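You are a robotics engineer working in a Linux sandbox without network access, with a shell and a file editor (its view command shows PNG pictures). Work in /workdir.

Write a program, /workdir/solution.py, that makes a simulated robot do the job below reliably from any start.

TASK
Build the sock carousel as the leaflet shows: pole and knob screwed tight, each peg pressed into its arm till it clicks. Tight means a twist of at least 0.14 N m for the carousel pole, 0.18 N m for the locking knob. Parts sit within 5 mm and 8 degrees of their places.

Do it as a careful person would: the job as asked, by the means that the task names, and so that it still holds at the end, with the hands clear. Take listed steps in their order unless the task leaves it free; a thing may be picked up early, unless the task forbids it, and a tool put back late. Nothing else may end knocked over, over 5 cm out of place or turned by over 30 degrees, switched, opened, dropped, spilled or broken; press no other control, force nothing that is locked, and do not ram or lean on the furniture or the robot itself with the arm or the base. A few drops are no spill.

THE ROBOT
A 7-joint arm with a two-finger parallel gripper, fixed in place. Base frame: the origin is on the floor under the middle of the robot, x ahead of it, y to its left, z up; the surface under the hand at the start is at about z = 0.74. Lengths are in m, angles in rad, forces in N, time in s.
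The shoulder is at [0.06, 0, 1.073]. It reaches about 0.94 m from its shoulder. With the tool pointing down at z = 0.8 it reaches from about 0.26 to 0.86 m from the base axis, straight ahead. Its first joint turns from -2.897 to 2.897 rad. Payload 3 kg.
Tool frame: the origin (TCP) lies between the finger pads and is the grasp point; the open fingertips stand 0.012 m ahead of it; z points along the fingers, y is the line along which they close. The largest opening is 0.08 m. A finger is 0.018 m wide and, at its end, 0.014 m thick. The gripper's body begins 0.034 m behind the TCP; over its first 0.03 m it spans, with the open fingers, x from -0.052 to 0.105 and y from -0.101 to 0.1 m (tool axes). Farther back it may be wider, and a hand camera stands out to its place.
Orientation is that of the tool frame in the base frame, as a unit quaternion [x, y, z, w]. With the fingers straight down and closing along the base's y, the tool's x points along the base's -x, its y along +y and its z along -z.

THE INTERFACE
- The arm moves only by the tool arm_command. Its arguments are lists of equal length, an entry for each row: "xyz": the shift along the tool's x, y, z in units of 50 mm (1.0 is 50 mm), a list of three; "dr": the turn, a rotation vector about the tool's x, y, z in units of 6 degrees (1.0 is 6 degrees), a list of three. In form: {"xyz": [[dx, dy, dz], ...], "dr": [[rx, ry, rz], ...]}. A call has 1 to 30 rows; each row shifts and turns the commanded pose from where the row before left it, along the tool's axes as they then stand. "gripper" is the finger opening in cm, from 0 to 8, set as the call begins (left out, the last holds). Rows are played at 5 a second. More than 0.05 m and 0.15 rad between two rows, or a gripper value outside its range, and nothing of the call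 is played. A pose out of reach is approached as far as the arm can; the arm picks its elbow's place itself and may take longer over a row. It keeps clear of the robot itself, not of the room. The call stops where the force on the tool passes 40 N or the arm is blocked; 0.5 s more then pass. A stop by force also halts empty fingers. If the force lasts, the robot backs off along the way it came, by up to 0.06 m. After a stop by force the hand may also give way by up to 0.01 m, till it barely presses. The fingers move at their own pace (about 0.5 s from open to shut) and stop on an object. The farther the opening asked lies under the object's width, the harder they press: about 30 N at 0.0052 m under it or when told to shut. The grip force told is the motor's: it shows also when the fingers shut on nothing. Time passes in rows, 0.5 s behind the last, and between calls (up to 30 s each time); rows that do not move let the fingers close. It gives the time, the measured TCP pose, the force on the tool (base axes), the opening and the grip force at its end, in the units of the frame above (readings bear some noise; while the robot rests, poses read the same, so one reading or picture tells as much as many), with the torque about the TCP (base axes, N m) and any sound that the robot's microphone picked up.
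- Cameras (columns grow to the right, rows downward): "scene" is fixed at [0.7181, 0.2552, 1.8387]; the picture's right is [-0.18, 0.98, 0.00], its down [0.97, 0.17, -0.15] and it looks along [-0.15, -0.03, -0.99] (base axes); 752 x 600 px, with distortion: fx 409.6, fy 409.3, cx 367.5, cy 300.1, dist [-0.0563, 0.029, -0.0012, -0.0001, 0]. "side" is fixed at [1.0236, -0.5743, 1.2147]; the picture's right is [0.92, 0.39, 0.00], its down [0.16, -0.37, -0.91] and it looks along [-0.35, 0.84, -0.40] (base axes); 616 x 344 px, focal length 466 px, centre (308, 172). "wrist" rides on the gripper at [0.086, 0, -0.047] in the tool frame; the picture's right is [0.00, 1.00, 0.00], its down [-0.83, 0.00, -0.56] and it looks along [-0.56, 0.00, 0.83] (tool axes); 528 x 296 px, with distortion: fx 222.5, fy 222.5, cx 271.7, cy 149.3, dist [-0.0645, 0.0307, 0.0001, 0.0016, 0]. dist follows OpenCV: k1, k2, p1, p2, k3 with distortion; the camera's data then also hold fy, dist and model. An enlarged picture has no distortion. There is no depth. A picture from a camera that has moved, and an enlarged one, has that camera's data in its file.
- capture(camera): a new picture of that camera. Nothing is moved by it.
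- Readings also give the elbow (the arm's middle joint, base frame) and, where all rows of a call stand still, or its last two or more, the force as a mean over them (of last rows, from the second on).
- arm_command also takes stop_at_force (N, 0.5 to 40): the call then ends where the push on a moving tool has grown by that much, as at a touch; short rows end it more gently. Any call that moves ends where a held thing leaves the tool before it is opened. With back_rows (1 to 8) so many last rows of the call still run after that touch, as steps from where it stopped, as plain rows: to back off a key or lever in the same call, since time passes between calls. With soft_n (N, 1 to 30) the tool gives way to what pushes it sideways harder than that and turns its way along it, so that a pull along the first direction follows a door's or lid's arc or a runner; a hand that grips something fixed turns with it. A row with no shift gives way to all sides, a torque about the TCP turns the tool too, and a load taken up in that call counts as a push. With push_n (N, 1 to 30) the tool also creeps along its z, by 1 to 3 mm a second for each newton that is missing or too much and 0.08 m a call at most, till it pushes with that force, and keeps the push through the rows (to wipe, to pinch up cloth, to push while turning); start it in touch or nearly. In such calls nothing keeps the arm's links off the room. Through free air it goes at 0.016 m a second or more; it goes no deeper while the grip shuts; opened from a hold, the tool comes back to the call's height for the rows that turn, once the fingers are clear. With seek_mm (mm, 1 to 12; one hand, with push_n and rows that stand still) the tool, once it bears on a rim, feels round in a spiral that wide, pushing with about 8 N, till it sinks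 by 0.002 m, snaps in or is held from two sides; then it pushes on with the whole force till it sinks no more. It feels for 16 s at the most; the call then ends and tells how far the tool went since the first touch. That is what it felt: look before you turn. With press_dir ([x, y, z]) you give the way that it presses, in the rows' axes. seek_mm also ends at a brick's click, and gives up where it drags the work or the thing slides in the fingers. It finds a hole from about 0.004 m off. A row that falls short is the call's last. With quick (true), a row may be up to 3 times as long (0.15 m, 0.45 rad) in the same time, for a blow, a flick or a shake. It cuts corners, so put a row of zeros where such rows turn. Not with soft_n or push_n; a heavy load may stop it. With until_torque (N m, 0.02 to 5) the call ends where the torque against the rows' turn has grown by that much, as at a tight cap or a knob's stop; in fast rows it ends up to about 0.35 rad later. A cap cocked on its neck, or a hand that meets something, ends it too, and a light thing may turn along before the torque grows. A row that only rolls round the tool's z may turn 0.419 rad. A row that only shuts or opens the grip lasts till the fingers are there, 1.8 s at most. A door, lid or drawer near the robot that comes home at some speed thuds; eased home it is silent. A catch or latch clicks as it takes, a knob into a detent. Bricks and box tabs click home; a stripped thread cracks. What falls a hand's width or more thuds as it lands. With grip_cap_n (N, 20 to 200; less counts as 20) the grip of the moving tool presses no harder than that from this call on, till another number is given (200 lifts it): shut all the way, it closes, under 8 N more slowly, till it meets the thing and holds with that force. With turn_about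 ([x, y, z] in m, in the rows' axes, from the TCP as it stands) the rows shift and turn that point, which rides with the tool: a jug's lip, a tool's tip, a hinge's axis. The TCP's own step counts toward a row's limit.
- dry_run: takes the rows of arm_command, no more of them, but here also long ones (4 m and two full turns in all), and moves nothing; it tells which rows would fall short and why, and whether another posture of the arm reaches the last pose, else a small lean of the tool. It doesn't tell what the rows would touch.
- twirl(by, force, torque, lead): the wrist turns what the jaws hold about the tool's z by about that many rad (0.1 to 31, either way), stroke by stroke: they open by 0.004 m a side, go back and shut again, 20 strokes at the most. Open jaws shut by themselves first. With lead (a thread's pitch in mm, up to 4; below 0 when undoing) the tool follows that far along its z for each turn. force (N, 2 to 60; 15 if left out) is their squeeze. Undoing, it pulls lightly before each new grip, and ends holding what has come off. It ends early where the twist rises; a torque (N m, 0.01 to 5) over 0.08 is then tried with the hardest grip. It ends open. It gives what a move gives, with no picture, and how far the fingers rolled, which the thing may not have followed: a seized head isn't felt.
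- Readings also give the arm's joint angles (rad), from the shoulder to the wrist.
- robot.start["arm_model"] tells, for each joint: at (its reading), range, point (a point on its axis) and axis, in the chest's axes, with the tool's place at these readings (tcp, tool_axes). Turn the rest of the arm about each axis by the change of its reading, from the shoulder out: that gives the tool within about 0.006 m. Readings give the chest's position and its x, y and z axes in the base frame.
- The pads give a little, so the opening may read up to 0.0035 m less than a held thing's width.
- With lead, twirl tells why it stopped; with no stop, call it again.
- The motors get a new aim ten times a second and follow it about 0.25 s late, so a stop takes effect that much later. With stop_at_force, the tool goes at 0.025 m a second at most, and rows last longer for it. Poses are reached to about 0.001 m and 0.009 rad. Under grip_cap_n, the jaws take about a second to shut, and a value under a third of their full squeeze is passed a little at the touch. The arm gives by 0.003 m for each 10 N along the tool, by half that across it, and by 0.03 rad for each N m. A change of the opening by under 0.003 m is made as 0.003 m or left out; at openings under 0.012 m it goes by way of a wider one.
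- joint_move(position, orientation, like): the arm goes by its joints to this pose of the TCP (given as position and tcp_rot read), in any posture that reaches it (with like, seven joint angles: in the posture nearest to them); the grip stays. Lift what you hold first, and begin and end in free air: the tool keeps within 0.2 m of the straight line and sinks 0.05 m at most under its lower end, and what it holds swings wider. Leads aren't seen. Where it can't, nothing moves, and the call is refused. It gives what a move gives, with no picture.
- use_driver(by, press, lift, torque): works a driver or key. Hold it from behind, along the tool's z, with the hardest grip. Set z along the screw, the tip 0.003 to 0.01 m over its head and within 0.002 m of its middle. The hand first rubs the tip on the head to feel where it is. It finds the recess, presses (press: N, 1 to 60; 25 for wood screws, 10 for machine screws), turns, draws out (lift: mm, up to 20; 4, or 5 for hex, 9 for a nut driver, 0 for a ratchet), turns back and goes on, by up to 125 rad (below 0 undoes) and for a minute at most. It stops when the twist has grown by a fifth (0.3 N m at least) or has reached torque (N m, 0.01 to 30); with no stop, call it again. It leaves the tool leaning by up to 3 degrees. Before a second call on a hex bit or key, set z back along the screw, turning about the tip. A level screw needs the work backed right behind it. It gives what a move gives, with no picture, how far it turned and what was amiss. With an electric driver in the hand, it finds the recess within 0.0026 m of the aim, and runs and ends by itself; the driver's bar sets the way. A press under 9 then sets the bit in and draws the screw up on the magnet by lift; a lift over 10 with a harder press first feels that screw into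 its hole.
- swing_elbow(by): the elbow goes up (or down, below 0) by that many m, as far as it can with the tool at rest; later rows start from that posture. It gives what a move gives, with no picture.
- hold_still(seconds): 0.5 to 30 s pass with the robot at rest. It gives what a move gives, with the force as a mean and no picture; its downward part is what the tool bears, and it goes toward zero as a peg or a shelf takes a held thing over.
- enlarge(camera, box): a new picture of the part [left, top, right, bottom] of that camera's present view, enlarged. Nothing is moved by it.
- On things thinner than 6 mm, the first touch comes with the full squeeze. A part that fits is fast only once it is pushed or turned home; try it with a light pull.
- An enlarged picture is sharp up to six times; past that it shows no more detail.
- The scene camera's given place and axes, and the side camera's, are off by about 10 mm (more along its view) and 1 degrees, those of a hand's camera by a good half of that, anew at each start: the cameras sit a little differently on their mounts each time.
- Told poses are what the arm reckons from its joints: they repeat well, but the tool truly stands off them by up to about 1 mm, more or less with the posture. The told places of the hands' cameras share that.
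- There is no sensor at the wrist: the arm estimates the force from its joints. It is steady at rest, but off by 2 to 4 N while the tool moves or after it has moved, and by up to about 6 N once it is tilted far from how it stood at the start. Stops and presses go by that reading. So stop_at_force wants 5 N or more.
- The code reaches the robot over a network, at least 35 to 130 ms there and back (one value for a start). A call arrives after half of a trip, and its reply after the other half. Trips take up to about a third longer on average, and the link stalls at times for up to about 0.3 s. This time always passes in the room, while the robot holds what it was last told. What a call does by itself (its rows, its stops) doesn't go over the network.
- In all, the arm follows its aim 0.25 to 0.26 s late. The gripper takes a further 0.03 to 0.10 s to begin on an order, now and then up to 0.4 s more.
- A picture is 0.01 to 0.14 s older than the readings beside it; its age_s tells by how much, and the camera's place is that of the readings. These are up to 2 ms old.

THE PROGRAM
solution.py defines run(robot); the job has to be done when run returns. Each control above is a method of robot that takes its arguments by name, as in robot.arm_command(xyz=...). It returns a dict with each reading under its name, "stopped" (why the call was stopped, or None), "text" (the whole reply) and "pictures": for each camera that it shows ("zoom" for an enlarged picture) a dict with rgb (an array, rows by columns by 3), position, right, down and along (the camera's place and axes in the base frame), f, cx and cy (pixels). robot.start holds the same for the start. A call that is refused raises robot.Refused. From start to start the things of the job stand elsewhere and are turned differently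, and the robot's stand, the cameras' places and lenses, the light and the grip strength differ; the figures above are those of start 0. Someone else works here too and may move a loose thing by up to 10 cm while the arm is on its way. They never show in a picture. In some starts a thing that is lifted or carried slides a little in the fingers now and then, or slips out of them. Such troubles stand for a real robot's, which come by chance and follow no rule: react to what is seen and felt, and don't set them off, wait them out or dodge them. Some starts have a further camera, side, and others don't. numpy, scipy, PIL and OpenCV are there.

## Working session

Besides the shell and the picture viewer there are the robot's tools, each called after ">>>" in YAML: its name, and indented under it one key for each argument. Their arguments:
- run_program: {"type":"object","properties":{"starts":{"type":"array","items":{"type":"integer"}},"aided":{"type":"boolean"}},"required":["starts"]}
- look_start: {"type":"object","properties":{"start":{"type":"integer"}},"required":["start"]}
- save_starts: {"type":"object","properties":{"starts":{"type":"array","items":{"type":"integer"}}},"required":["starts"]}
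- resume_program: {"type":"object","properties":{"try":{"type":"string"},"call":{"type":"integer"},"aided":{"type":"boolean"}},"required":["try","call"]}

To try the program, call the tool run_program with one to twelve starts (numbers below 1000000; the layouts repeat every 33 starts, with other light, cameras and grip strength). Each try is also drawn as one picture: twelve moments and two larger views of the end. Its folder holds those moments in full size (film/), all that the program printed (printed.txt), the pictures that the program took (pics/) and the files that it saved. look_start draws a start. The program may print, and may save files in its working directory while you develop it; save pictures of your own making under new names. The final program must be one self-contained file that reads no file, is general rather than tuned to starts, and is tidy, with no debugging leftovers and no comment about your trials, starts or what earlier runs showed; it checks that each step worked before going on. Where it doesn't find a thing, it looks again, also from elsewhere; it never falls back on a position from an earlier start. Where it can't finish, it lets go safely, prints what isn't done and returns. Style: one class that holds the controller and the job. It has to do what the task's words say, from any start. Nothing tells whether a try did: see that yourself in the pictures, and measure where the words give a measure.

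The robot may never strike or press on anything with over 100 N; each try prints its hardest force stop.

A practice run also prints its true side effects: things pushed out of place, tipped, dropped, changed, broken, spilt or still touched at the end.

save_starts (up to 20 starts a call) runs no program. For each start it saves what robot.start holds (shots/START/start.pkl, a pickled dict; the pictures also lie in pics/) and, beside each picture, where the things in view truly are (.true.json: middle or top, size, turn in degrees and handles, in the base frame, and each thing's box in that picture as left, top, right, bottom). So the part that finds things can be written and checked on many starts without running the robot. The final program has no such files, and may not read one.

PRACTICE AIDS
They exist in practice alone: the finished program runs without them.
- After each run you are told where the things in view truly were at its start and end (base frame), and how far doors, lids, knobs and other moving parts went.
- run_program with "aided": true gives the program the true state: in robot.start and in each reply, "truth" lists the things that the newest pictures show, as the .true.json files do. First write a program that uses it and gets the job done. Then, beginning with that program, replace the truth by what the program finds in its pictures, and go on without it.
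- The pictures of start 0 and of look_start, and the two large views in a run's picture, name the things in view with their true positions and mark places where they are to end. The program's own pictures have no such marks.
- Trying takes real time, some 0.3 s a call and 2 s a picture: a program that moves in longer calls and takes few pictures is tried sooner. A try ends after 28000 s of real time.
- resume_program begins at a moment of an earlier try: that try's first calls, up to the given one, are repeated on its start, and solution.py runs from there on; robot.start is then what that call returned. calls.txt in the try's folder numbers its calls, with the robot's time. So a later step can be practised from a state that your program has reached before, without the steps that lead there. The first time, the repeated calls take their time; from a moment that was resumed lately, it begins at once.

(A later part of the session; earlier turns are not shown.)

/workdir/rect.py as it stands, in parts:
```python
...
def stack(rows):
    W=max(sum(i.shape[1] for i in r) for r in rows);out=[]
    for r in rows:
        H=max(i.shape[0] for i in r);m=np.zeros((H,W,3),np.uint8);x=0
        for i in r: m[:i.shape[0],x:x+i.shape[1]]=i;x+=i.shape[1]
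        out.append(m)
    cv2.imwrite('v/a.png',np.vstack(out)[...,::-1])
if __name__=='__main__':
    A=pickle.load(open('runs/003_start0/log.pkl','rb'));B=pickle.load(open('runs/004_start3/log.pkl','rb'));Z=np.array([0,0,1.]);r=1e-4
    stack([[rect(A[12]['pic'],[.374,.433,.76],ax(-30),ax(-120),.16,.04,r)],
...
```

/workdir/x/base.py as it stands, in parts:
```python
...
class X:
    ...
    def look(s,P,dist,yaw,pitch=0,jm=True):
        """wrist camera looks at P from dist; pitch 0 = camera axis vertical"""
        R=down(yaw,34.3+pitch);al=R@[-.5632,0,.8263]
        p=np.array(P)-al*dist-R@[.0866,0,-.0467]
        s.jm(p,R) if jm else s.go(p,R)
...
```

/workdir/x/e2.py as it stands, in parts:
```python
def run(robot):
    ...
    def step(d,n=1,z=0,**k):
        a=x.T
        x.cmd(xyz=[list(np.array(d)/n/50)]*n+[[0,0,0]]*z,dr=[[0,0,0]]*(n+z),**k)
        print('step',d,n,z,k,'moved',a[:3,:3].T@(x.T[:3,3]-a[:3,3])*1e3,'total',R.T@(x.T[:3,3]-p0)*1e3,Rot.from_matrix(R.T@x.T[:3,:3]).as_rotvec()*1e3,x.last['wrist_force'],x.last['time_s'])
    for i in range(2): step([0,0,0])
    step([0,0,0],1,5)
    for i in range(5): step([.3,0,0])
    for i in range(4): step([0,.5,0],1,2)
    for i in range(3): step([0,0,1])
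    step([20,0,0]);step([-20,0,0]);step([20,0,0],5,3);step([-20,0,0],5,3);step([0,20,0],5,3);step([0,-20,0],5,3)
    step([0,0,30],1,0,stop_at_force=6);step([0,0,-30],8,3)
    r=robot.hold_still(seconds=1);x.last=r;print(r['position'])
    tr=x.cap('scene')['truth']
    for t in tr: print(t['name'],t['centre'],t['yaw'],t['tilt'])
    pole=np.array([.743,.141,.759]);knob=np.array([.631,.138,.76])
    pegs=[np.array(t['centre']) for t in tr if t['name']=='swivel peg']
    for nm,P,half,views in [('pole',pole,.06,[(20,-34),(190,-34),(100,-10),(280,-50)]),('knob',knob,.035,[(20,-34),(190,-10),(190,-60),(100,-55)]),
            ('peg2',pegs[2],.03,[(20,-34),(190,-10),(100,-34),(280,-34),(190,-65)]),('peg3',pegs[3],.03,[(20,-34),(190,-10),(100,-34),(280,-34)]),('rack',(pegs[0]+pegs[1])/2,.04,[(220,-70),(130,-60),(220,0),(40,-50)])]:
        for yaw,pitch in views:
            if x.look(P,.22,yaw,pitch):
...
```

View /workdir/v/a.png

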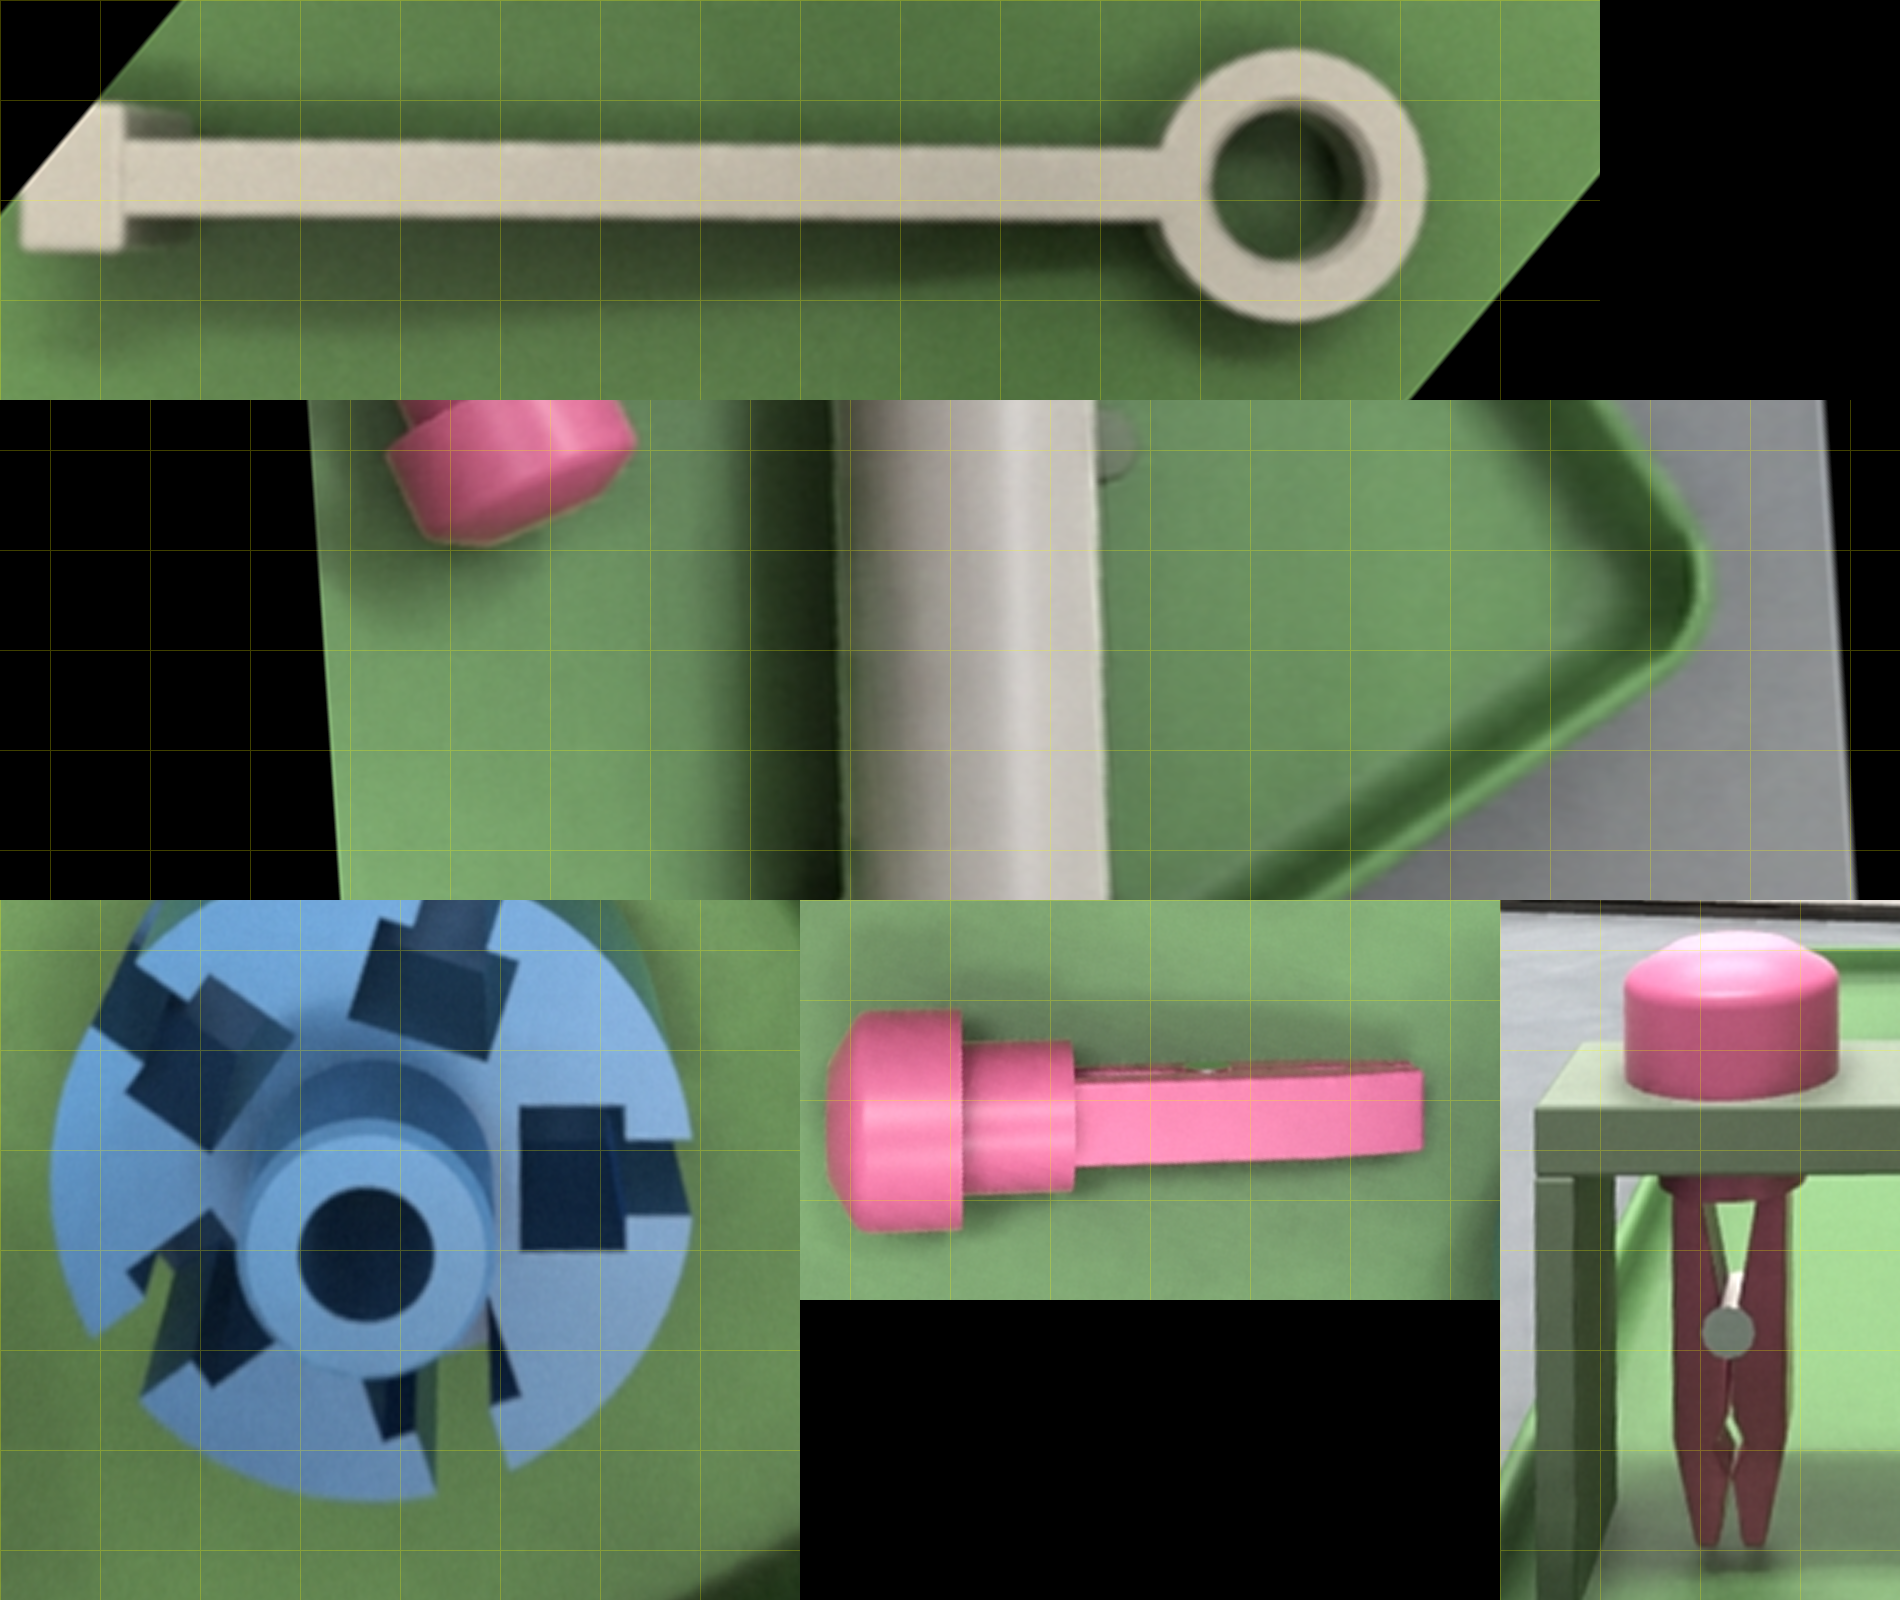

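```bash
cd /workdir; mkdir -p src; cat > src/00_head.py <<'EOF'
"""Builds the sock carousel: pole, hub, five arms, knob, five pegs.

Parts are found by their colours and measured by fitting their shapes to the edges in the pictures.
Grasps are chosen by a search that checks reach and clearance; every step is checked before the next.
"""
import itertools
from types import SimpleNamespace as Record

import cv2
import numpy as np
from scipy.spatial import ConvexHull, cKDTree
from scipy.spatial.transform import Rotation

MM = 0.001
DEG = np.pi / 180
X, Y, Z = np.eye(3)
TABLE = 0.74
TRAY_FLOOR = TABLE + 4 * MM

EOF
cat > src/10_geom.py <<'EOF'

# ---------------------------------------------------------------- poses

def pose(position=(0, 0, 0), rotation=None):
    T = np.eye(4)
    T[:3, 3] = position
    if rotation is not None:
        T[:3, :3] = rotation
    return T


def inverse(T):
    return pose(-T[:3, :3].T @ T[:3, 3], T[:3, :3].T)


def apply(T, points):
    return np.asarray(points) @ T[:3, :3].T + T[:3, 3]


def turn(rotation_vector):
    return Rotation.from_rotvec(rotation_vector).as_matrix()


def turn_between(A, B):
    """The rotation vector that takes pose A's axes to pose B's, in A's axes."""
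    return Rotation.from_matrix(A[:3, :3].T @ B[:3, :3]).as_rotvec()


def about_z(angle):
    angle = np.asarray(angle, float)
    R = np.zeros(angle.shape + (3, 3))
    R[..., 0, 0] = R[..., 1, 1] = np.cos(angle)
    R[..., 1, 0] = np.sin(angle)
    R[..., 0, 1] = -R[..., 1, 0]
    R[..., 2, 2] = 1
    return R


def unit(vector):
    vector = np.asarray(vector, float)
    return vector / np.maximum(np.linalg.norm(vector, axis=-1, keepdims=True), 1e-12)


def heading(angle):
    return np.array([np.cos(angle), np.sin(angle), 0.0])


def bearing(vector):
    return np.arctan2(vector[1], vector[0])


def wrapped(angle, period=2 * np.pi):
    return (angle + period / 2) % period - period / 2


def angle_between(a, b):
    return np.arccos(np.clip(unit(a) @ unit(b), -1, 1))


def least_turn(a, b):
    """The smallest rotation that takes direction a to direction b."""
    return turn(unit(np.cross(a, b)) * angle_between(a, b))


def shifted(T, shift):
    return pose(T[:3, 3] + shift, T[:3, :3])


def nudged(T, step):
    """T moved by step: a shift and a turn, both in T's own axes."""
    return T @ pose(step[:3], turn(step[3:6]))


def facing_down(azimuth, pitch=0.0, roll=0.0):
    """Tool axes with x towards azimuth; a positive pitch swings the fingers that way."""
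    return about_z(azimuth) @ np.diag([1.0, -1.0, -1.0]) @ turn(pitch * Y) @ turn(roll * X)

EOF
cat > src/30_shapes.py <<'EOF'

# ---------------------------------------------------------------- shapes (given in mm, kept in m)

def circle(radius, z, centre=(0, 0), count=40):
    a = np.arange(count) * 2 * np.pi / count
    return np.stack([centre[0] + radius * np.cos(a), centre[1] + radius * np.sin(a), np.full(count, z)], 1)


def lathe(*profile, centre=(0, 0), count=40):
    return np.vstack([circle(radius, z, centre, count) for radius, z in profile])


def block(x, y, z):
    return np.array(list(itertools.product(x, y, z)), float)


def rim(points, closed=True):
    """Sharp edges round a face that looks up, the face lying to the left of their way."""
    points = np.array(points, float)
    edges = np.stack([points, np.roll(points, -1, 0)], 1)
    return edges if closed else edges[:-1]


def make_shape(colour, solids, rims=(), outlined=True, spacing=3.0):
    """A body as a union of convex solids, with a cloud of points on its surface."""
    pieces, cloud = [], []
    for points in solids:
        hull = ConvexHull(points * MM)
        faces = np.unique(hull.equations.round(6), axis=0)
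        corners = hull.points[hull.vertices]
        middle = corners.mean(0)
        pieces.append(Record(corners=corners, faces=faces, middle=middle,
                             radius=np.linalg.norm(corners - middle, axis=1).max()))
        for a, b, c in hull.points[hull.simplices]:
            n = int(max(np.linalg.norm(e) for e in (a - b, b - c, c - a)) / (0.7 * spacing * MM)) + 1
            i, j = np.triu_indices(n + 1)
            cloud.append(a + np.outer(i / n, b - a) + np.outer(1 - j / n, c - a))
    cloud = np.vstack(cloud)
    cloud = cloud[np.unique(np.floor(cloud / (spacing * MM)), axis=0, return_index=True)[1]]
    return Record(colour=colour, pieces=pieces, cloud=cloud, outlined=outlined,
                  corners=np.vstack([piece.corners for piece in pieces]),
                  rims=np.vstack(rims) * MM if len(rims) else np.zeros((0, 2, 3)))


def hub_shape():
    top = []
    for k in range(5):
        slot = [(31.77, -3.8), (25.6, -3.8), (25.6, -7.3), (15, -7.3), (15, 7.3), (25.6, 7.3), (25.6, 3.8)]
        arc = [(32 * np.cos(a), 32 * np.sin(a)) for a in np.linspace(6.82, 65.18, 10)[:-1] * DEG]
        top += [about_z(k * 72 * DEG) @ (x, y, 28) for x, y in slot + arc]
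    return make_shape('blue', [lathe((32, 0), (32, 28)), lathe((12, 28), (12, 39), (11, 40))],
                      [rim(top), rim(circle(6.3, 40)[::-1])], outlined=False)


def arm_shape():
    """The arm's origin lies on the hub's axis, level with the arm's underside."""
    ring = circle(13, 10, (138.3, 0))
    web = np.vstack([block((25.3, 50), (-3.5, 3.5), (0, 22)), block((126,), (-3.5, 3.5), (0, 10))])
    side = [(25.3, 7, 22), (25.3, 3.5, 22), (50, 3.5, 22), (125.5, 3.5, 10)]
    top = side[::-1] + [(15.3, 7, 22), (15.3, -7, 22)] + [(x, -y, z) for x, y, z in side]
    return make_shape('white', [block((15.3, 25.3), (-7, 7), (0, 22)), web, np.vstack([ring, ring * (1, 1, 0)])],
                      [rim(top, False), rim(np.roll(ring, -22, 0)[:37], False),
                       rim(circle(8.25, 10, (138.3, 0))[::-1])], outlined=False)


def finger_solids(opening, side):
    """One finger in the tool's axes, for an opening in mm."""
    tip = block((-8.8, 8.8), (0, 14), (-6, 12))
    pad = block((-8.8, 8.8), (0, 9), (-16, -6))
    shank = np.vstack([block((-10.5, 10.5), (7, 15), (-6,)), block((-10.5, 10.5), (13, 26.5), (-24, -35))])
    return [(points + (0, opening / 2, 0)) * (1, side, 1) for points in (tip, pad, shank)]


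SHAPES = {
    'foot': make_shape('white', [lathe((80, 0), (80, 12), (78, 14), (19, 20), count=72),
                                 lathe((19, 20), (14, 28)), lathe((4, 28), (4, 41), (3, 42))], spacing=5),
    'pole': make_shape('white', [lathe((12.5, 0), (12.5, 15), (11, 18)), lathe((11, 18), (11, 112)),
                                 lathe((11, 112), (16, 118), (16, 122)), lathe((6, 122), (6, 162)),
                                 lathe((4, 162), (4, 171), (3, 172))]),
    'hub': hub_shape(),
    'arm': arm_shape(),
    'knob': make_shape('pink', [lathe((29, 0), (29, 3)), lathe((18, 3), (18, 26), (16.5, 29), (9, 31.3), (1, 32))]),
    'peg': make_shape('pink', [lathe((11, 46), (11, 55), (10.3, 56.8), (6, 59.2), (1, 60)), lathe((7.5, 35), (7.5, 46)),
                               np.vstack([block((-6, 6), (-4.2, 4.2), (11, 35)), block((-3.5, 3.5), (-4.2, 4.2), (0,))])]),
}

EOF
cat > src/40_vision.py <<'EOF'

# ---------------------------------------------------------------- pictures

def make_view(picture):
    """A picture as a pinhole view, with the pose that the robot tells for its camera."""
    rgb = np.ascontiguousarray(picture['rgb'])
    f, cx, cy = picture['f'], picture['cx'] - 0.5, picture['cy'] - 0.5
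    if picture.get('dist') is not None:
        K = np.array([[f, 0, cx], [0, picture.get('fy', f), cy], [0, 0, 1]])
        rgb = cv2.undistort(rgb, K, np.array(picture['dist'], float), None, np.array([[f, 0, cx], [0, f, cy], [0, 0, 1]]))
    u, _, vt = np.linalg.svd(np.array([picture['right'], picture['down'], picture['along']]).T)
    return Record(rgb=rgb, smooth=cv2.GaussianBlur(rgb.astype(np.float32), (0, 0), 0.8), f=f, centre=np.array([cx, cy]),
                  size=np.array(rgb.shape[1::-1]), told=pose(picture['position'], u @ vt))


def pixels(view, points):
    """Where points, given in the camera's axes, show in the picture."""
    return view.f * points[..., :2] / np.maximum(points[..., 2:], 1e-3) + view.centre


def rays(view, where):
    """The directions, in the camera's axes, in which pixels look."""
    xy = (np.asarray(where, float) - view.centre) / view.f
    return np.concatenate([xy, np.ones(xy.shape[:-1] + (1,))], -1)


def sample(image, where):
    where = where.astype(np.float32)
    return cv2.remap(image, where[..., 0], where[..., 1], cv2.INTER_LINEAR, borderMode=cv2.BORDER_REPLICATE)


def tint(rgb, colour):
    """How strongly colours lean towards pink, blue or green, whatever their brightness."""
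    r, g, b = np.moveaxis(np.asarray(rgb, np.float32), -1, 0)
    lean = {'pink': r - g, 'blue': b - r, 'green': g - (r + b) / 2}[colour]
    return lean / (r + g + b + 30)


def first_hit(shape, T, directions):
    """How far along each ray from the origin the shape at pose T is met (infinite for a miss)."""
    eye = inverse(T)[:3, 3]
    directions = directions @ T[:3, :3]
    units = unit(directions)
    nearest = np.full(len(directions), np.inf)
    for piece in shape.pieces:
        near = np.linalg.norm(np.cross(units, piece.middle - eye), axis=1) < piece.radius
        if near.any():
            height = piece.faces[:, :3] @ eye + piece.faces[:, 3]
            rate = directions[near] @ piece.faces[:, :3].T
            t = -height / np.where(np.abs(rate) < 1e-12, 1e-12, rate)
            enter = np.where(rate < 0, t, -np.inf).max(1)
            leave = np.where(rate >= 0, t, np.inf).min(1)
            nearest[near] = np.minimum(nearest[near], np.where((enter < leave) & (leave > 0), enter, np.inf))
    return nearest


def spread_along(edges, view, T, step):
    """Points every step pixels along edges, with the picture's normals to the right of their way."""
    ends = pixels(view, apply(T, edges))
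    way = ends[:, 1] - ends[:, 0]
    lengths = np.minimum(np.linalg.norm(way, axis=1), 3000) + 1e-9
    total = np.cumsum(lengths)
    at = np.arange(step / 2, total[-1], step)
    k = np.searchsorted(total, at)
    part = 1 - (total[k] - at) / lengths[k]
    return edges[k, 0] + part[:, None] * (edges[k, 1] - edges[k, 0]), unit(way[k]) @ np.array([[0, 1], [-1, 0]])


def expected_edges(shape, T, view, others=(), step=5):
    """Points of the shape (at T in the camera's axes) where the picture should show an edge."""
    points, normals, sharp = [np.zeros((0, 3))], [np.zeros((0, 2))], [np.zeros(0, bool)]
    face_on = inverse(T)[2, 3] > shape.corners[:, 2].max() and len(shape.rims)
    if face_on:
        p, n = spread_along(shape.rims, view, T, step)
        free = first_hit(shape, T, apply(T, p)) > 0.985
        points, normals, sharp = [p[free]], [n[free]], [np.ones(free.sum(), bool)]
    if shape.outlined or not face_on:
        for piece in shape.pieces:
            flat = pixels(view, apply(T, piece.corners)).astype(np.float32)
            loop = piece.corners[cv2.convexHull(flat, clockwise=True, returnPoints=False)[:, 0]]
            p, n = spread_along(rim(loop), view, T, step)
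            free = np.isinf(first_hit(shape, T, rays(view, pixels(view, apply(T, p)) + 2 * n)))
            points, normals, sharp = points + [p[free]], normals + [n[free]], sharp + [np.zeros(free.sum(), bool)]
    points, normals, sharp = np.vstack(points), np.vstack(normals), np.concatenate(sharp)
    seen = apply(T, points)
    where = pixels(view, seen)
    keep = np.all((where > 4) & (where < view.size - 5), axis=1) & (seen[:, 2] > 0.02)
    for other, at in others:
        for offset in (-3, 3):
            if keep.any():
                depth = first_hit(other, at, rays(view, where[keep] + offset * normals[keep]))
                alike = other.colour == shape.colour != 'white'
                keep[keep] = np.isinf(depth) if alike else depth > seen[keep, 2]
    return points[keep], normals[keep], sharp[keep]


def edge_profiles(view, where, normals, sharp, colour, reach):
    """How much the picture looks like the expected edge at each pixel's step along the normals."""
    steps = np.arange(-reach - 3, reach + 4)
    line = where[:, None] + steps[None, :, None] * normals[:, None]
    along = 1.2 * normals[:, None, ::-1] * (1, -1)
    colours = sum(sample(view.smooth, line + k * along) for k in (-1, 0, 1)) / 3
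    light = colours.mean(-1)
    slope = np.linalg.norm(colours[:, 4:-2] - colours[:, 2:-4], axis=-1)
    wide = np.linalg.norm(colours[:, 6:] - colours[:, :-6], axis=-1)
    strength = np.maximum(slope - 0.3 * wide, 0) / (light[:, 3:-3] + 40)
    strength = strength / (strength + 0.04)
    darker = np.clip(0.3 + 8 * (light[:, :-6] - light[:, 6:]) / (light[:, 3:-3] + 40), 0, 1)
    if colour == 'white':
        gate = np.where(sharp[:, None], np.maximum(darker, 0.4), 1.0)
    elif colour == 'black':
        gate = 1 - darker
    else:
        lean = tint(colours, colour)
        paler = np.clip((lean[:, :-6] - lean[:, 6:]) / 0.08, 0, 1)
        gate = np.where(sharp[:, None], np.maximum(darker, paler), paler)
    inside = np.all((line[:, 3:-3] > 1) & (line[:, 3:-3] < view.size - 2), axis=-1)
    return strength * gate * inside, slope


def nearest_edges(strength, slope, expected, width):
    """For each profile the offset of the best edge near the expected offset, and its strength."""
    reach = strength.shape[1] // 2
    peak = (slope[:, 1:-1] >= slope[:, :-2]) & (slope[:, 1:-1] > slope[:, 2:])
    offsets = np.arange(-reach + 1, reach)
    score = strength[:, 1:-1] * peak * np.exp(-0.5 * ((offsets - expected[:, None]) / width) ** 2)
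    k = score.argmax(1) + 1
    rows = np.arange(len(k))
    a, b, c = slope[rows, k - 1], slope[rows, k], slope[rows, k + 1]
    fine = np.clip(0.5 * (a - c) / np.minimum(a - 2 * b + c, -1e-6), -0.5, 0.5)
    return k - reach + fine, np.where(score.max(1) > 0.02, strength[rows, k], 0)


def align(sightings, place, sigma, reach, start=None):
    """Finds the parameters at which shapes best fit the edges in their views.

    sightings: (shape, view, things that may hide it) each; place(parameters): each shape's pose in its
    camera's axes; sigma: how far each parameter may be from zero; reach: how far edges are sought, in m.
    """
    sigma = np.asarray(sigma, float)
    x = np.zeros(len(sigma)) if start is None else start / sigma
    chance = np.random.default_rng(0)
    result = Record(values=x * sigma, match=0.0, matches=np.zeros(len(sightings)), count=0, error=sigma)
    for level, span in enumerate((reach, reach / 3, 0, 0)):
        poses = place(x * sigma)
        varied = [place((x + 0.01 * e) * sigma) for e in np.eye(len(x))]
        sets = []
        for k, (shape, view, others) in enumerate(sightings):
            points, normals, sharp = expected_edges(shape, poses[k], view, others)
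            if len(points):
                seen = apply(poses[k], points)
                where = pixels(view, seen)
                scale = view.f / np.median(seen[:, 2])
                steps = int(np.clip(span * scale, 0, 120)) + 5
                J = np.stack([((pixels(view, apply(v[k], points)) - where) * normals).sum(1) / 0.01 for v in varied], 1)
                strength, slope = edge_profiles(view, where, normals, sharp, shape.colour, steps)
                sets.append(Record(k=k, J=J, strength=strength, slope=slope, steps=steps,
                                   slack=np.hypot(0.7, 0.12 * MM * scale)))
        if not sets:
            return result
        dx = vote(sets, x, chance) if span else np.zeros(len(x))
        for width in (3, 2, 1.5, 1.5):
            H, g = np.eye(len(x)), -x
            for s in sets:
                offset, s.found = nearest_edges(s.strength, s.slope, s.J @ dx, 1.5 * width * s.slack)
                s.miss = (offset - s.J @ dx) / s.slack
                weight = 0.2 * s.found / (1 + (s.miss / width) ** 2) ** 2 / s.slack ** 2
                H, g = H + s.J.T @ (weight[:, None] * s.J), g + s.J.T @ (weight * offset)
            dx = np.linalg.solve(H, g)
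        x = x + dx
    good = [(np.abs(s.miss) < 2) & (s.found > 0.25) for s in sets]
    for s, hits in zip(sets, good):
        result.matches[s.k] = hits.mean()
    result.values, result.error = x * sigma, np.sqrt(np.diag(np.linalg.inv(H))) * sigma
    result.match, result.count = np.concatenate(good).mean(), sum(map(len, good))
    return result


def vote(sets, x, chance):
    """The step in the parameters that lays the most points on edges, by a narrowing random search."""
    every = max(1, sum(len(s.J) for s in sets) // 300)
    stiffness = np.eye(len(x)) + sum((s.J / s.steps).T @ (s.J / s.steps) for s in sets) * 5 / sum(len(s.J) for s in sets)
    scatter = np.linalg.cholesky(np.linalg.inv(stiffness)).T
    best = np.zeros((1, len(x)))
    for size in (1.0, 0.5, 0.25, 0.12, 0.06):
        trials = np.vstack([best, best[chance.integers(len(best), size=500)]
                            + size * chance.normal(size=(500, len(x))) @ scatter])
        score, count = np.zeros(len(trials)), 0
        for s in sets:
            blur = max(1, int(0.12 * size * s.steps))
            strength = cv2.dilate(s.strength[::every].astype(np.float32), np.ones((1, 2 * blur - 1), np.uint8))
            strength = cv2.blur(strength, (2 * blur + 1, 1))
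            at = np.rint(s.J[::every] @ trials.T).astype(int) + s.steps
            inside = (at >= 0) & (at <= 2 * s.steps)
            score += (np.take_along_axis(strength, np.clip(at, 0, 2 * s.steps), 1) * inside).sum(0)
            count += len(strength)
        best = trials[np.argsort(0.004 * ((x + trials) ** 2).sum(1) - score / count)[:12]]
    return best[0]

EOF
cat > lib.py <<'EOF'
import glob,pickle,json,time,sys
for _f in sorted(glob.glob('/workdir/src/[0-4]*.py')): exec(compile(open(_f).read(),_f,'exec'))
np.set_printoptions(precision=4,suppress=True,linewidth=170)
def draw(view,items,scale=1,label=''):
    im=cv2.resize(view.rgb,None,fx=scale,fy=scale,interpolation=cv2.INTER_CUBIC)
    for it in items:
        shape,T=it[:2]
        p,n,s=expected_edges(shape,T,view,it[2] if len(it)>2 else ())
        for w in pixels(view,apply(T,p)): cv2.circle(im,tuple(np.rint(((w+.5)*scale-.5)*16).astype(int)),12,(255,255,0) if shape.colour!='white' else (255,0,0),-1,cv2.LINE_AA,4)
    cv2.putText(im,label,(3,14),0,.5,(0,255,255),1)
    return im
def sheet(ims,cols,out='/workdir/v/a.png'):
    h=max(i.shape[0] for i in ims);w=max(i.shape[1] for i in ims);M=np.zeros((h*((len(ims)+cols-1)//cols),w*cols,3),np.uint8)
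    for k,i in enumerate(ims): M[k//cols*h:k//cols*h+i.shape[0],k%cols*w:k%cols*w+i.shape[1]]=i
    cv2.imwrite(out,M[...,::-1])
EOF
cat > t.py <<'EOF'
from lib import *
A=pickle.load(open('runs/003_start0/log.pkl','rb'))
arm=pose([.374,.433,.744],about_z(-30*DEG))@pose([-.0833,0,0]);hub=pose([.846,.159,.744],about_z(114*DEG))
S=[];who=[]
for i in range(11,23):
    S.append((SHAPES['arm' if i<18 else 'hub'],make_view(A[i]['pic']),()));who.append(int(i>=18))
def place(x):
    B=[nudged(arm,[x[6],x[7],0,0,0,x[8]]),nudged(hub,[x[9],x[10],0,0,0,x[11]])]
    return [inverse(nudged(s[1].told,x[:6]))@B[w] for s,w in zip(S,who)]
t=time.time();r=align(S,place,[.004]*3+[.01]*3+[.001,.001,.01]*2,.01);print(time.time()-t,r)
r=align(S,place,[.004]*3+[.01]*3+[.001,.001,.01]*2,.002,r.values);print(r)
P=place(r.values)
sheet([draw(S[i][1],[(S[i][0],P[i])],1.4) for i in (1,2,5,8,10,11)],2)
EOF
python3 t.py
```

```text
0.210648775100708 namespace(values=array([ 0.003 ,  0.0048,  0.0048, -0.0059,  0.003 ,  0.0025,  0.0015,  0.0012, -0.0063,  0.0008, -0.0004,  0.0051]), match=np.float64(0.8164047527788425), matches=array([0.8533, 0.8057, 0.8798, 0.8824, 0.7602, 0.8836, 0.8345, 0.9469, 0.8707, 0.8187, 0.9   , 0.3648]), count=2609, error=array([0.0006, 0.0003, 0.0002, 0.0014, 0.003 , 0.0029, 0.0001, 0.0003, 0.0034, 0.    , 0.    , 0.0037]))
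namespace(values=array([ 0.0029,  0.0048,  0.0049, -0.0058,  0.0032,  0.0026,  0.0016,  0.0012, -0.0066,  0.0008, -0.0004,  0.005 ]), match=np.float64(0.8166858017604286), matches=array([0.8703, 0.8011, 0.8587, 0.8765, 0.7778, 0.9041, 0.8273, 0.9252, 0.8864, 0.8255, 0.8958, 0.358 ]), count=2613, error=array([0.0006, 0.0003, 0.0002, 0.0014, 0.0029, 0.0028, 0.0001, 0.0003, 0.0034, 0.    , 0.    , 0.0036]))
```

View /workdir/v/a.png

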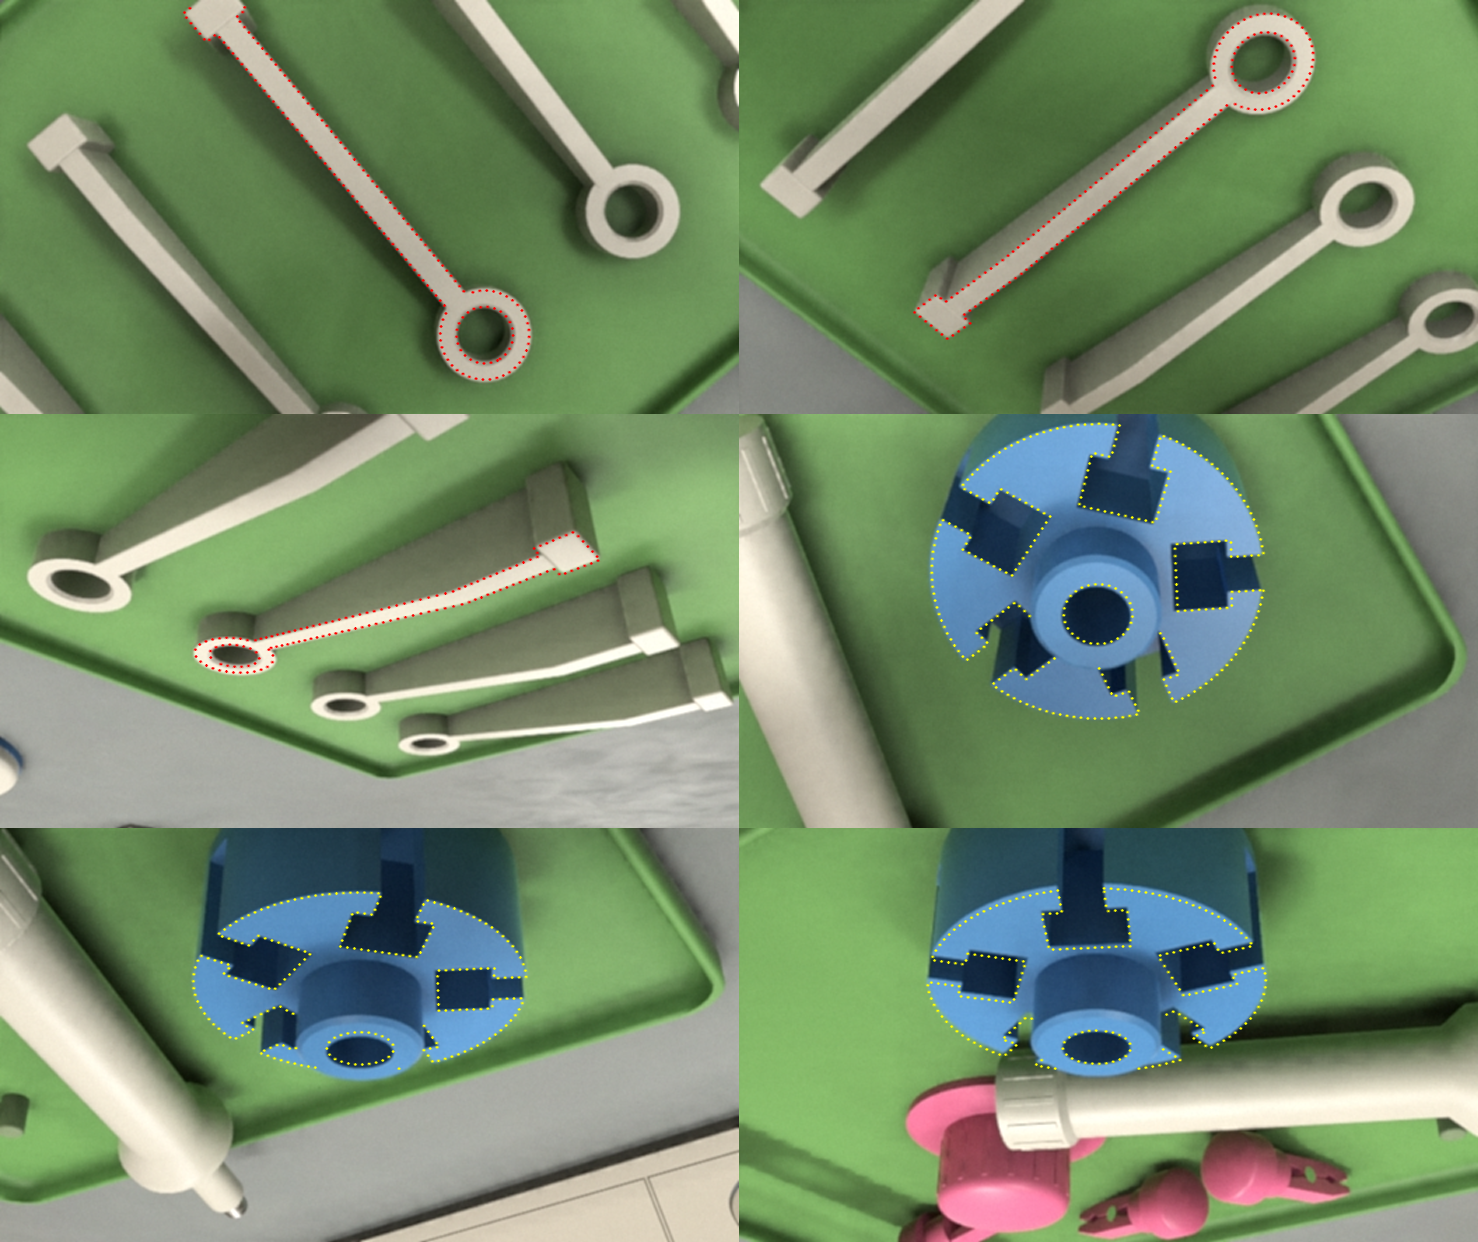

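```bash
cd /workdir; cat > dims.py <<'EOF'
from lib import *
from scipy.optimize import least_squares
def fitdims(build,p0,views,poses,others=None,reach=.003,sig=[.002]*3+[.01]*3,rounds=3,ps=1.5):
    names=list(p0);p=np.array([p0[k] for k in names],float);pinit=p.copy();poses=list(poses);others=others or [()]*len(views)
    for it in range(rounds):
        sh=build(**dict(zip(names,p)));var=[build(**dict(zip(names,p+.1*e))) for e in np.eye(len(p))]
        H=np.eye(len(p))/ps**2;g=(pinit-p)/ps**2;ms=[]
        for i,v in enumerate(views):
            r=align([(sh,v,others[i])],lambda x:[nudged(poses[i],x)],sig,reach if it==0 else .0005);T=poses[i]=nudged(poses[i],r.values);ms.append(r.match)
            pts,n,s=expected_edges(sh,T,v,others[i],3);w=pixels(v,apply(T,pts))
            if not len(pts): continue
            sc=v.f/T[2,3]*MM
            st,sl=edge_profiles(v,w,n,s,sh.colour,int(2*sc)+4);wd=[1,.5,.3,.3,.3][it]*sc;off,f=nearest_edges(st,sl,np.zeros(len(w)),wd*1.5)
            J=[]
            for s2 in var:
                p2,n2,_=expected_edges(s2,T,v,(),.5);w2=pixels(v,apply(T,p2));k=cKDTree(w2).query(w)[1];J.append(np.clip(((w2[k]-w)*n).sum(1)/.1,-2*sc,2*sc))
            Jp=np.stack([((pixels(v,apply(nudged(T,e*1e-5),pts))-w)*n).sum(1)/1e-5*sg for e,sg in zip(np.eye(6),sig)],1);J=np.array(J).T
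            W=f/(1+(off/wd)**2)**2*.3;A=np.linalg.inv(Jp.T@(W[:,None]*Jp)+np.eye(6));B=J.T@(W[:,None]*Jp)
            H+=J.T@(W[:,None]*J)-B@A@B.T;g+=J.T@(W*off)-B@A@(Jp.T@(W*off))
        p=p+np.linalg.solve(H,g)
    print(np.round(ms,2));print({k:f'{a:.2f}+-{e:.2f}' for k,a,e in zip(names,p,np.sqrt(np.diag(np.linalg.inv(H))))})
    return build(**dict(zip(names,p))),poses
EOF
cat > t.py <<'EOF'
from dims import *
A=pickle.load(open('runs/003_start0/log.pkl','rb'));B=pickle.load(open('runs/004_start3/log.pkl','rb'))
fa=nudged(np.eye(4),[0.0029,0.0048,0.0049,-0.0058,0.0032,0.0026])
def hub(r0,r1,w,nk,h,rb,bo):
    top=[]
    for k in range(5):
        a0=np.arcsin(nk/32);slot=[(32*np.cos(a0),-nk),(r1,-nk),(r1,-w),(r0,-w),(r0,w),(r1,w),(r1,nk)]
        arc=[(32*np.cos(a),32*np.sin(a)) for a in np.linspace(a0,72*DEG-a0,20)[:-1]]
        top+=[about_z(k*72*DEG)@(x,y,h) for x,y in slot+arc]
    return make_shape('blue',[lathe((32,0),(32,h)),lathe((12,h),(12,39),(11,40))],[rim(top),rim(circle(rb,40)[::-1]),rim(circle(bo,40))],outlined=False,spacing=30)
V=[make_view(A[i]['pic']) for i in range(18,23)];T=pose([.8465,.159,.744],about_z(114*DEG))
fitdims(hub,dict(r0=15,r1=25.6,w=7.3,nk=3.8,h=28,rb=6.3,bo=11),V,[inverse(v.told@fa)@T for v in V])
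def arm(x1,w,t,xk,hr,rr,ri,hw):
    c=15.3+136-rr;ring=circle(rr,hr,(c,0));web=np.vstack([block((x1,xk),(-t,t),(0,22)),block((126,),(-t,t),(0,hw))])
    side=[(x1,w,22),(x1,t,22),(xk,t,22),(125.5,t,hw)];top=side[::-1]+[(15.3,w,22),(15.3,-w,22)]+[(x,-y,z) for x,y,z in side]
    return make_shape('white',[block((15.3,x1),(-w,w),(0,22)),web,np.vstack([ring,ring*(1,1,0)])],[rim(top,False),rim(np.roll(ring,-22,0)[:37],False),rim(circle(ri,hr,(c,0))[::-1])],outlined=False,spacing=30)
V=[make_view(A[i]['pic']) for i in range(11,18)];T=pose([.374,.433,.744],about_z(-30*DEG))@pose([-.0833+.0015,.0012,0])
fitdims(arm,dict(x1=25.3,w=7,t=3.5,xk=50,hr=10,rr=13,ri=8.25,hw=10),V,[inverse(v.told@fa)@T for v in V],sig=[.001]*3+[.003]*3)
def foot(z0,z1,r1,z2):
    return make_shape('white',[lathe((80,z0),(80,z1),count=90),lathe((19,20),(r1,z2)),lathe((4,z2),(4,41),(3,42))],[rim(circle(r1,z2)),rim(circle(3,42))],spacing=30)
V=[make_view(A[i]['pic']) for i in range(4,11)];T=pose([.6095,.243,.74])
sh,P=fitdims(foot,dict(z0=0,z1=12,r1=14,z2=28),V,[inverse(v.told@fa)@T for v in V],sig=[.0007]*3+[.002]*3,ps=3)
ims=[draw(V[i],[(sh,P[i])]) for i in (2,5)]
# start 3: calibrate on knob and pegs
kn=pose([.631,.138,.744])
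def lying(c,yaw,tilt,h): 
    d=heading(yaw*DEG)*np.sin(tilt*DEG)+Z*np.cos(tilt*DEG);y=unit(np.cross(Z,d));return pose(np.array(c)-d*h/2,np.array([np.cross(y,d),y,d]).T)
S=[];who=[];Bd=[kn,lying([.685,.178,.752],-62,82,.06),lying([.63,.063,.752],-58,82,.06),pose([.491,.164,.747],about_z(-50*DEG)),pose([.524,.126,.747],about_z(-50*DEG)),lying([.743,.141,.759],-84,88,.172)]
for w,nm,ids in [(0,'knob',(5,7,11)),(1,'peg',range(13,18)),(2,'peg',range(18,22)),(3,'peg',(22,26,28)),(4,'peg',(22,26,28)),(5,'pole',range(1,5))]:
    for i in ids: S.append((SHAPES[nm],make_view(B[i]['pic']),()));who.append(w)
def place(x): return [inverse(nudged(s[1].told,x[:6]))@nudged(Bd[w],x[6+6*w:12+6*w]) for s,w in zip(S,who)]
sig=[.004]*3+[.01]*3+([.0005]*3+[.01]*3)*6
r=align(S,place,sig,.01);r=align(S,place,sig,.003,r.values);print(r.values[:6],r.matches);P=place(r.values)
def sub(ws): k=[i for i,w in enumerate(who) if w in ws];return [S[i][1] for i in k],[P[i] for i in k]
def knob(hf,r,z1,r2,z2,z3): return make_shape('pink',[lathe((29,0),(29,hf)),lathe((r,hf),(r,z1),(r2,z2),(9,z3),(1,32))],spacing=30)
V,Q=sub([0]);sh,Q=fitdims(knob,dict(hf=3,r=18,z1=26,r2=16.5,z2=29,z3=31.3),V,Q,sig=[.001]*3+[.003]*3);ims+=[draw(V[2],[(sh,Q[2])])]
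def peg(zh,z1,z2,z3,rs,zs,a,b,c,zk): return make_shape('pink',[lathe((11,zh),(11,z1),(10.3,z2),(6,z3),(1,60)),lathe((rs,zs),(rs,zh)),np.vstack([block((-a,a),(-b,b),(zk,zs)),block((-c,c),(-b,b),(0,))])],spacing=30)
V,Q=sub([1,2]);sh,Q=fitdims(peg,dict(zh=46,z1=55,z2=56.8,z3=59.2,rs=7.5,zs=35,a=6,b=4.2,c=3.5,zk=11),V,Q,sig=[.001]*3+[.03,.03,.2]);ims+=[draw(V[i],[(sh,Q[i])]) for i in (0,4)]
def pole(r0,z0,z1,r1,z2,z3,z4,rs,z5,rt): return make_shape('white',[lathe((r0,0),(r0,z0),(r1,z1)),lathe((r1,z1),(r1,z2)),lathe((r1,z2),(16,z3),(16,z4)),lathe((rs,z4),(rs,z5)),lathe((rt,z5),(rt,171),(rt-1,172))],spacing=30)
V,Q=sub([5]);sh,Q=fitdims(pole,dict(r0=12.5,z0=15,z1=18,r1=11,z2=112,z3=118,z4=122,rs=6,z5=162,rt=4),V,Q,sig=[.001]*3+[.01,.01,.001],rounds=5,ps=3);ims+=[draw(V[i],[(sh,Q[i])]) for i in (0,1,3)]
sheet(ims,3)
pickle.dump(r.values[:6],open('v/fix3.pkl','wb'))
EOF
python3 t.py
```

```text
[0.99 0.98 0.99 0.98 0.97]
{'r0': '14.60+-0.04', 'r1': '25.10+-0.05', 'w': '7.24+-0.03', 'nk': '3.76+-0.03', 'h': '27.03+-0.06', 'rb': '6.22+-0.04', 'bo': '11.08+-0.04'}
[1.   1.   1.   1.   1.   0.95 0.95]
{'x1': '24.93+-0.17', 'w': '6.85+-0.09', 't': '3.50+-0.03', 'xk': '49.92+-0.43', 'hr': '10.21+-0.20', 'rr': '13.63+-0.05', 'ri': '7.93+-0.08', 'hw': '10.37+-0.22'}
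[1.   0.88 0.64 0.62 0.62 0.63 0.62]
{'z0': '-0.04+-1.34', 'z1': '12.34+-0.18', 'r1': '14.05+-0.03', 'z2': '29.70+-0.17'}
[-0.      0.0002 -0.004   0.0079  0.0108  0.0007] [0.5862 0.3662 0.3007 0.726  0.7867 0.6691 0.8915 0.7603 0.6966 0.7867 0.695  0.9612 0.7156 0.807  0.7423 0.8224 0.8596 0.7835 0.7917 0.8112 0.896  0.776 ]
[0.8  1.   0.84]
{'hf': '3.16+-0.24', 'r': '18.35+-0.15', 'z1': '25.57+-0.33', 'r2': '16.63+-0.35', 'z2': '27.83+-0.36', 'z3': '31.21+-1.38'}
[0.98 0.93 0.94 0.98 0.9  0.99 0.87 0.86 0.98]
{'zh': '46.54+-0.09', 'z1': '55.79+-0.19', 'z2': '56.96+-0.09', 'z3': '59.55+-0.09', 'rs': '7.62+-0.03', 'zs': '35.56+-0.10', 'a': '5.78+-0.12', 'b': '3.95+-0.07', 'c': '3.57+-0.15', 'zk': '10.60+-0.41'}
[0.99 0.96 1.   0.96]
{'r0': '13.27+-0.15', 'z0': '15.73+-0.74', 'z1': '18.84+-0.80', 'r1': '11.15+-0.04', 'z2': '110.92+-0.48', 'z3': '116.91+-0.43', 'z4': '121.29+-0.24', 'rs': '6.10+-0.07', 'z5': '161.38+-0.39', 'rt': '3.97+-0.19'}
```

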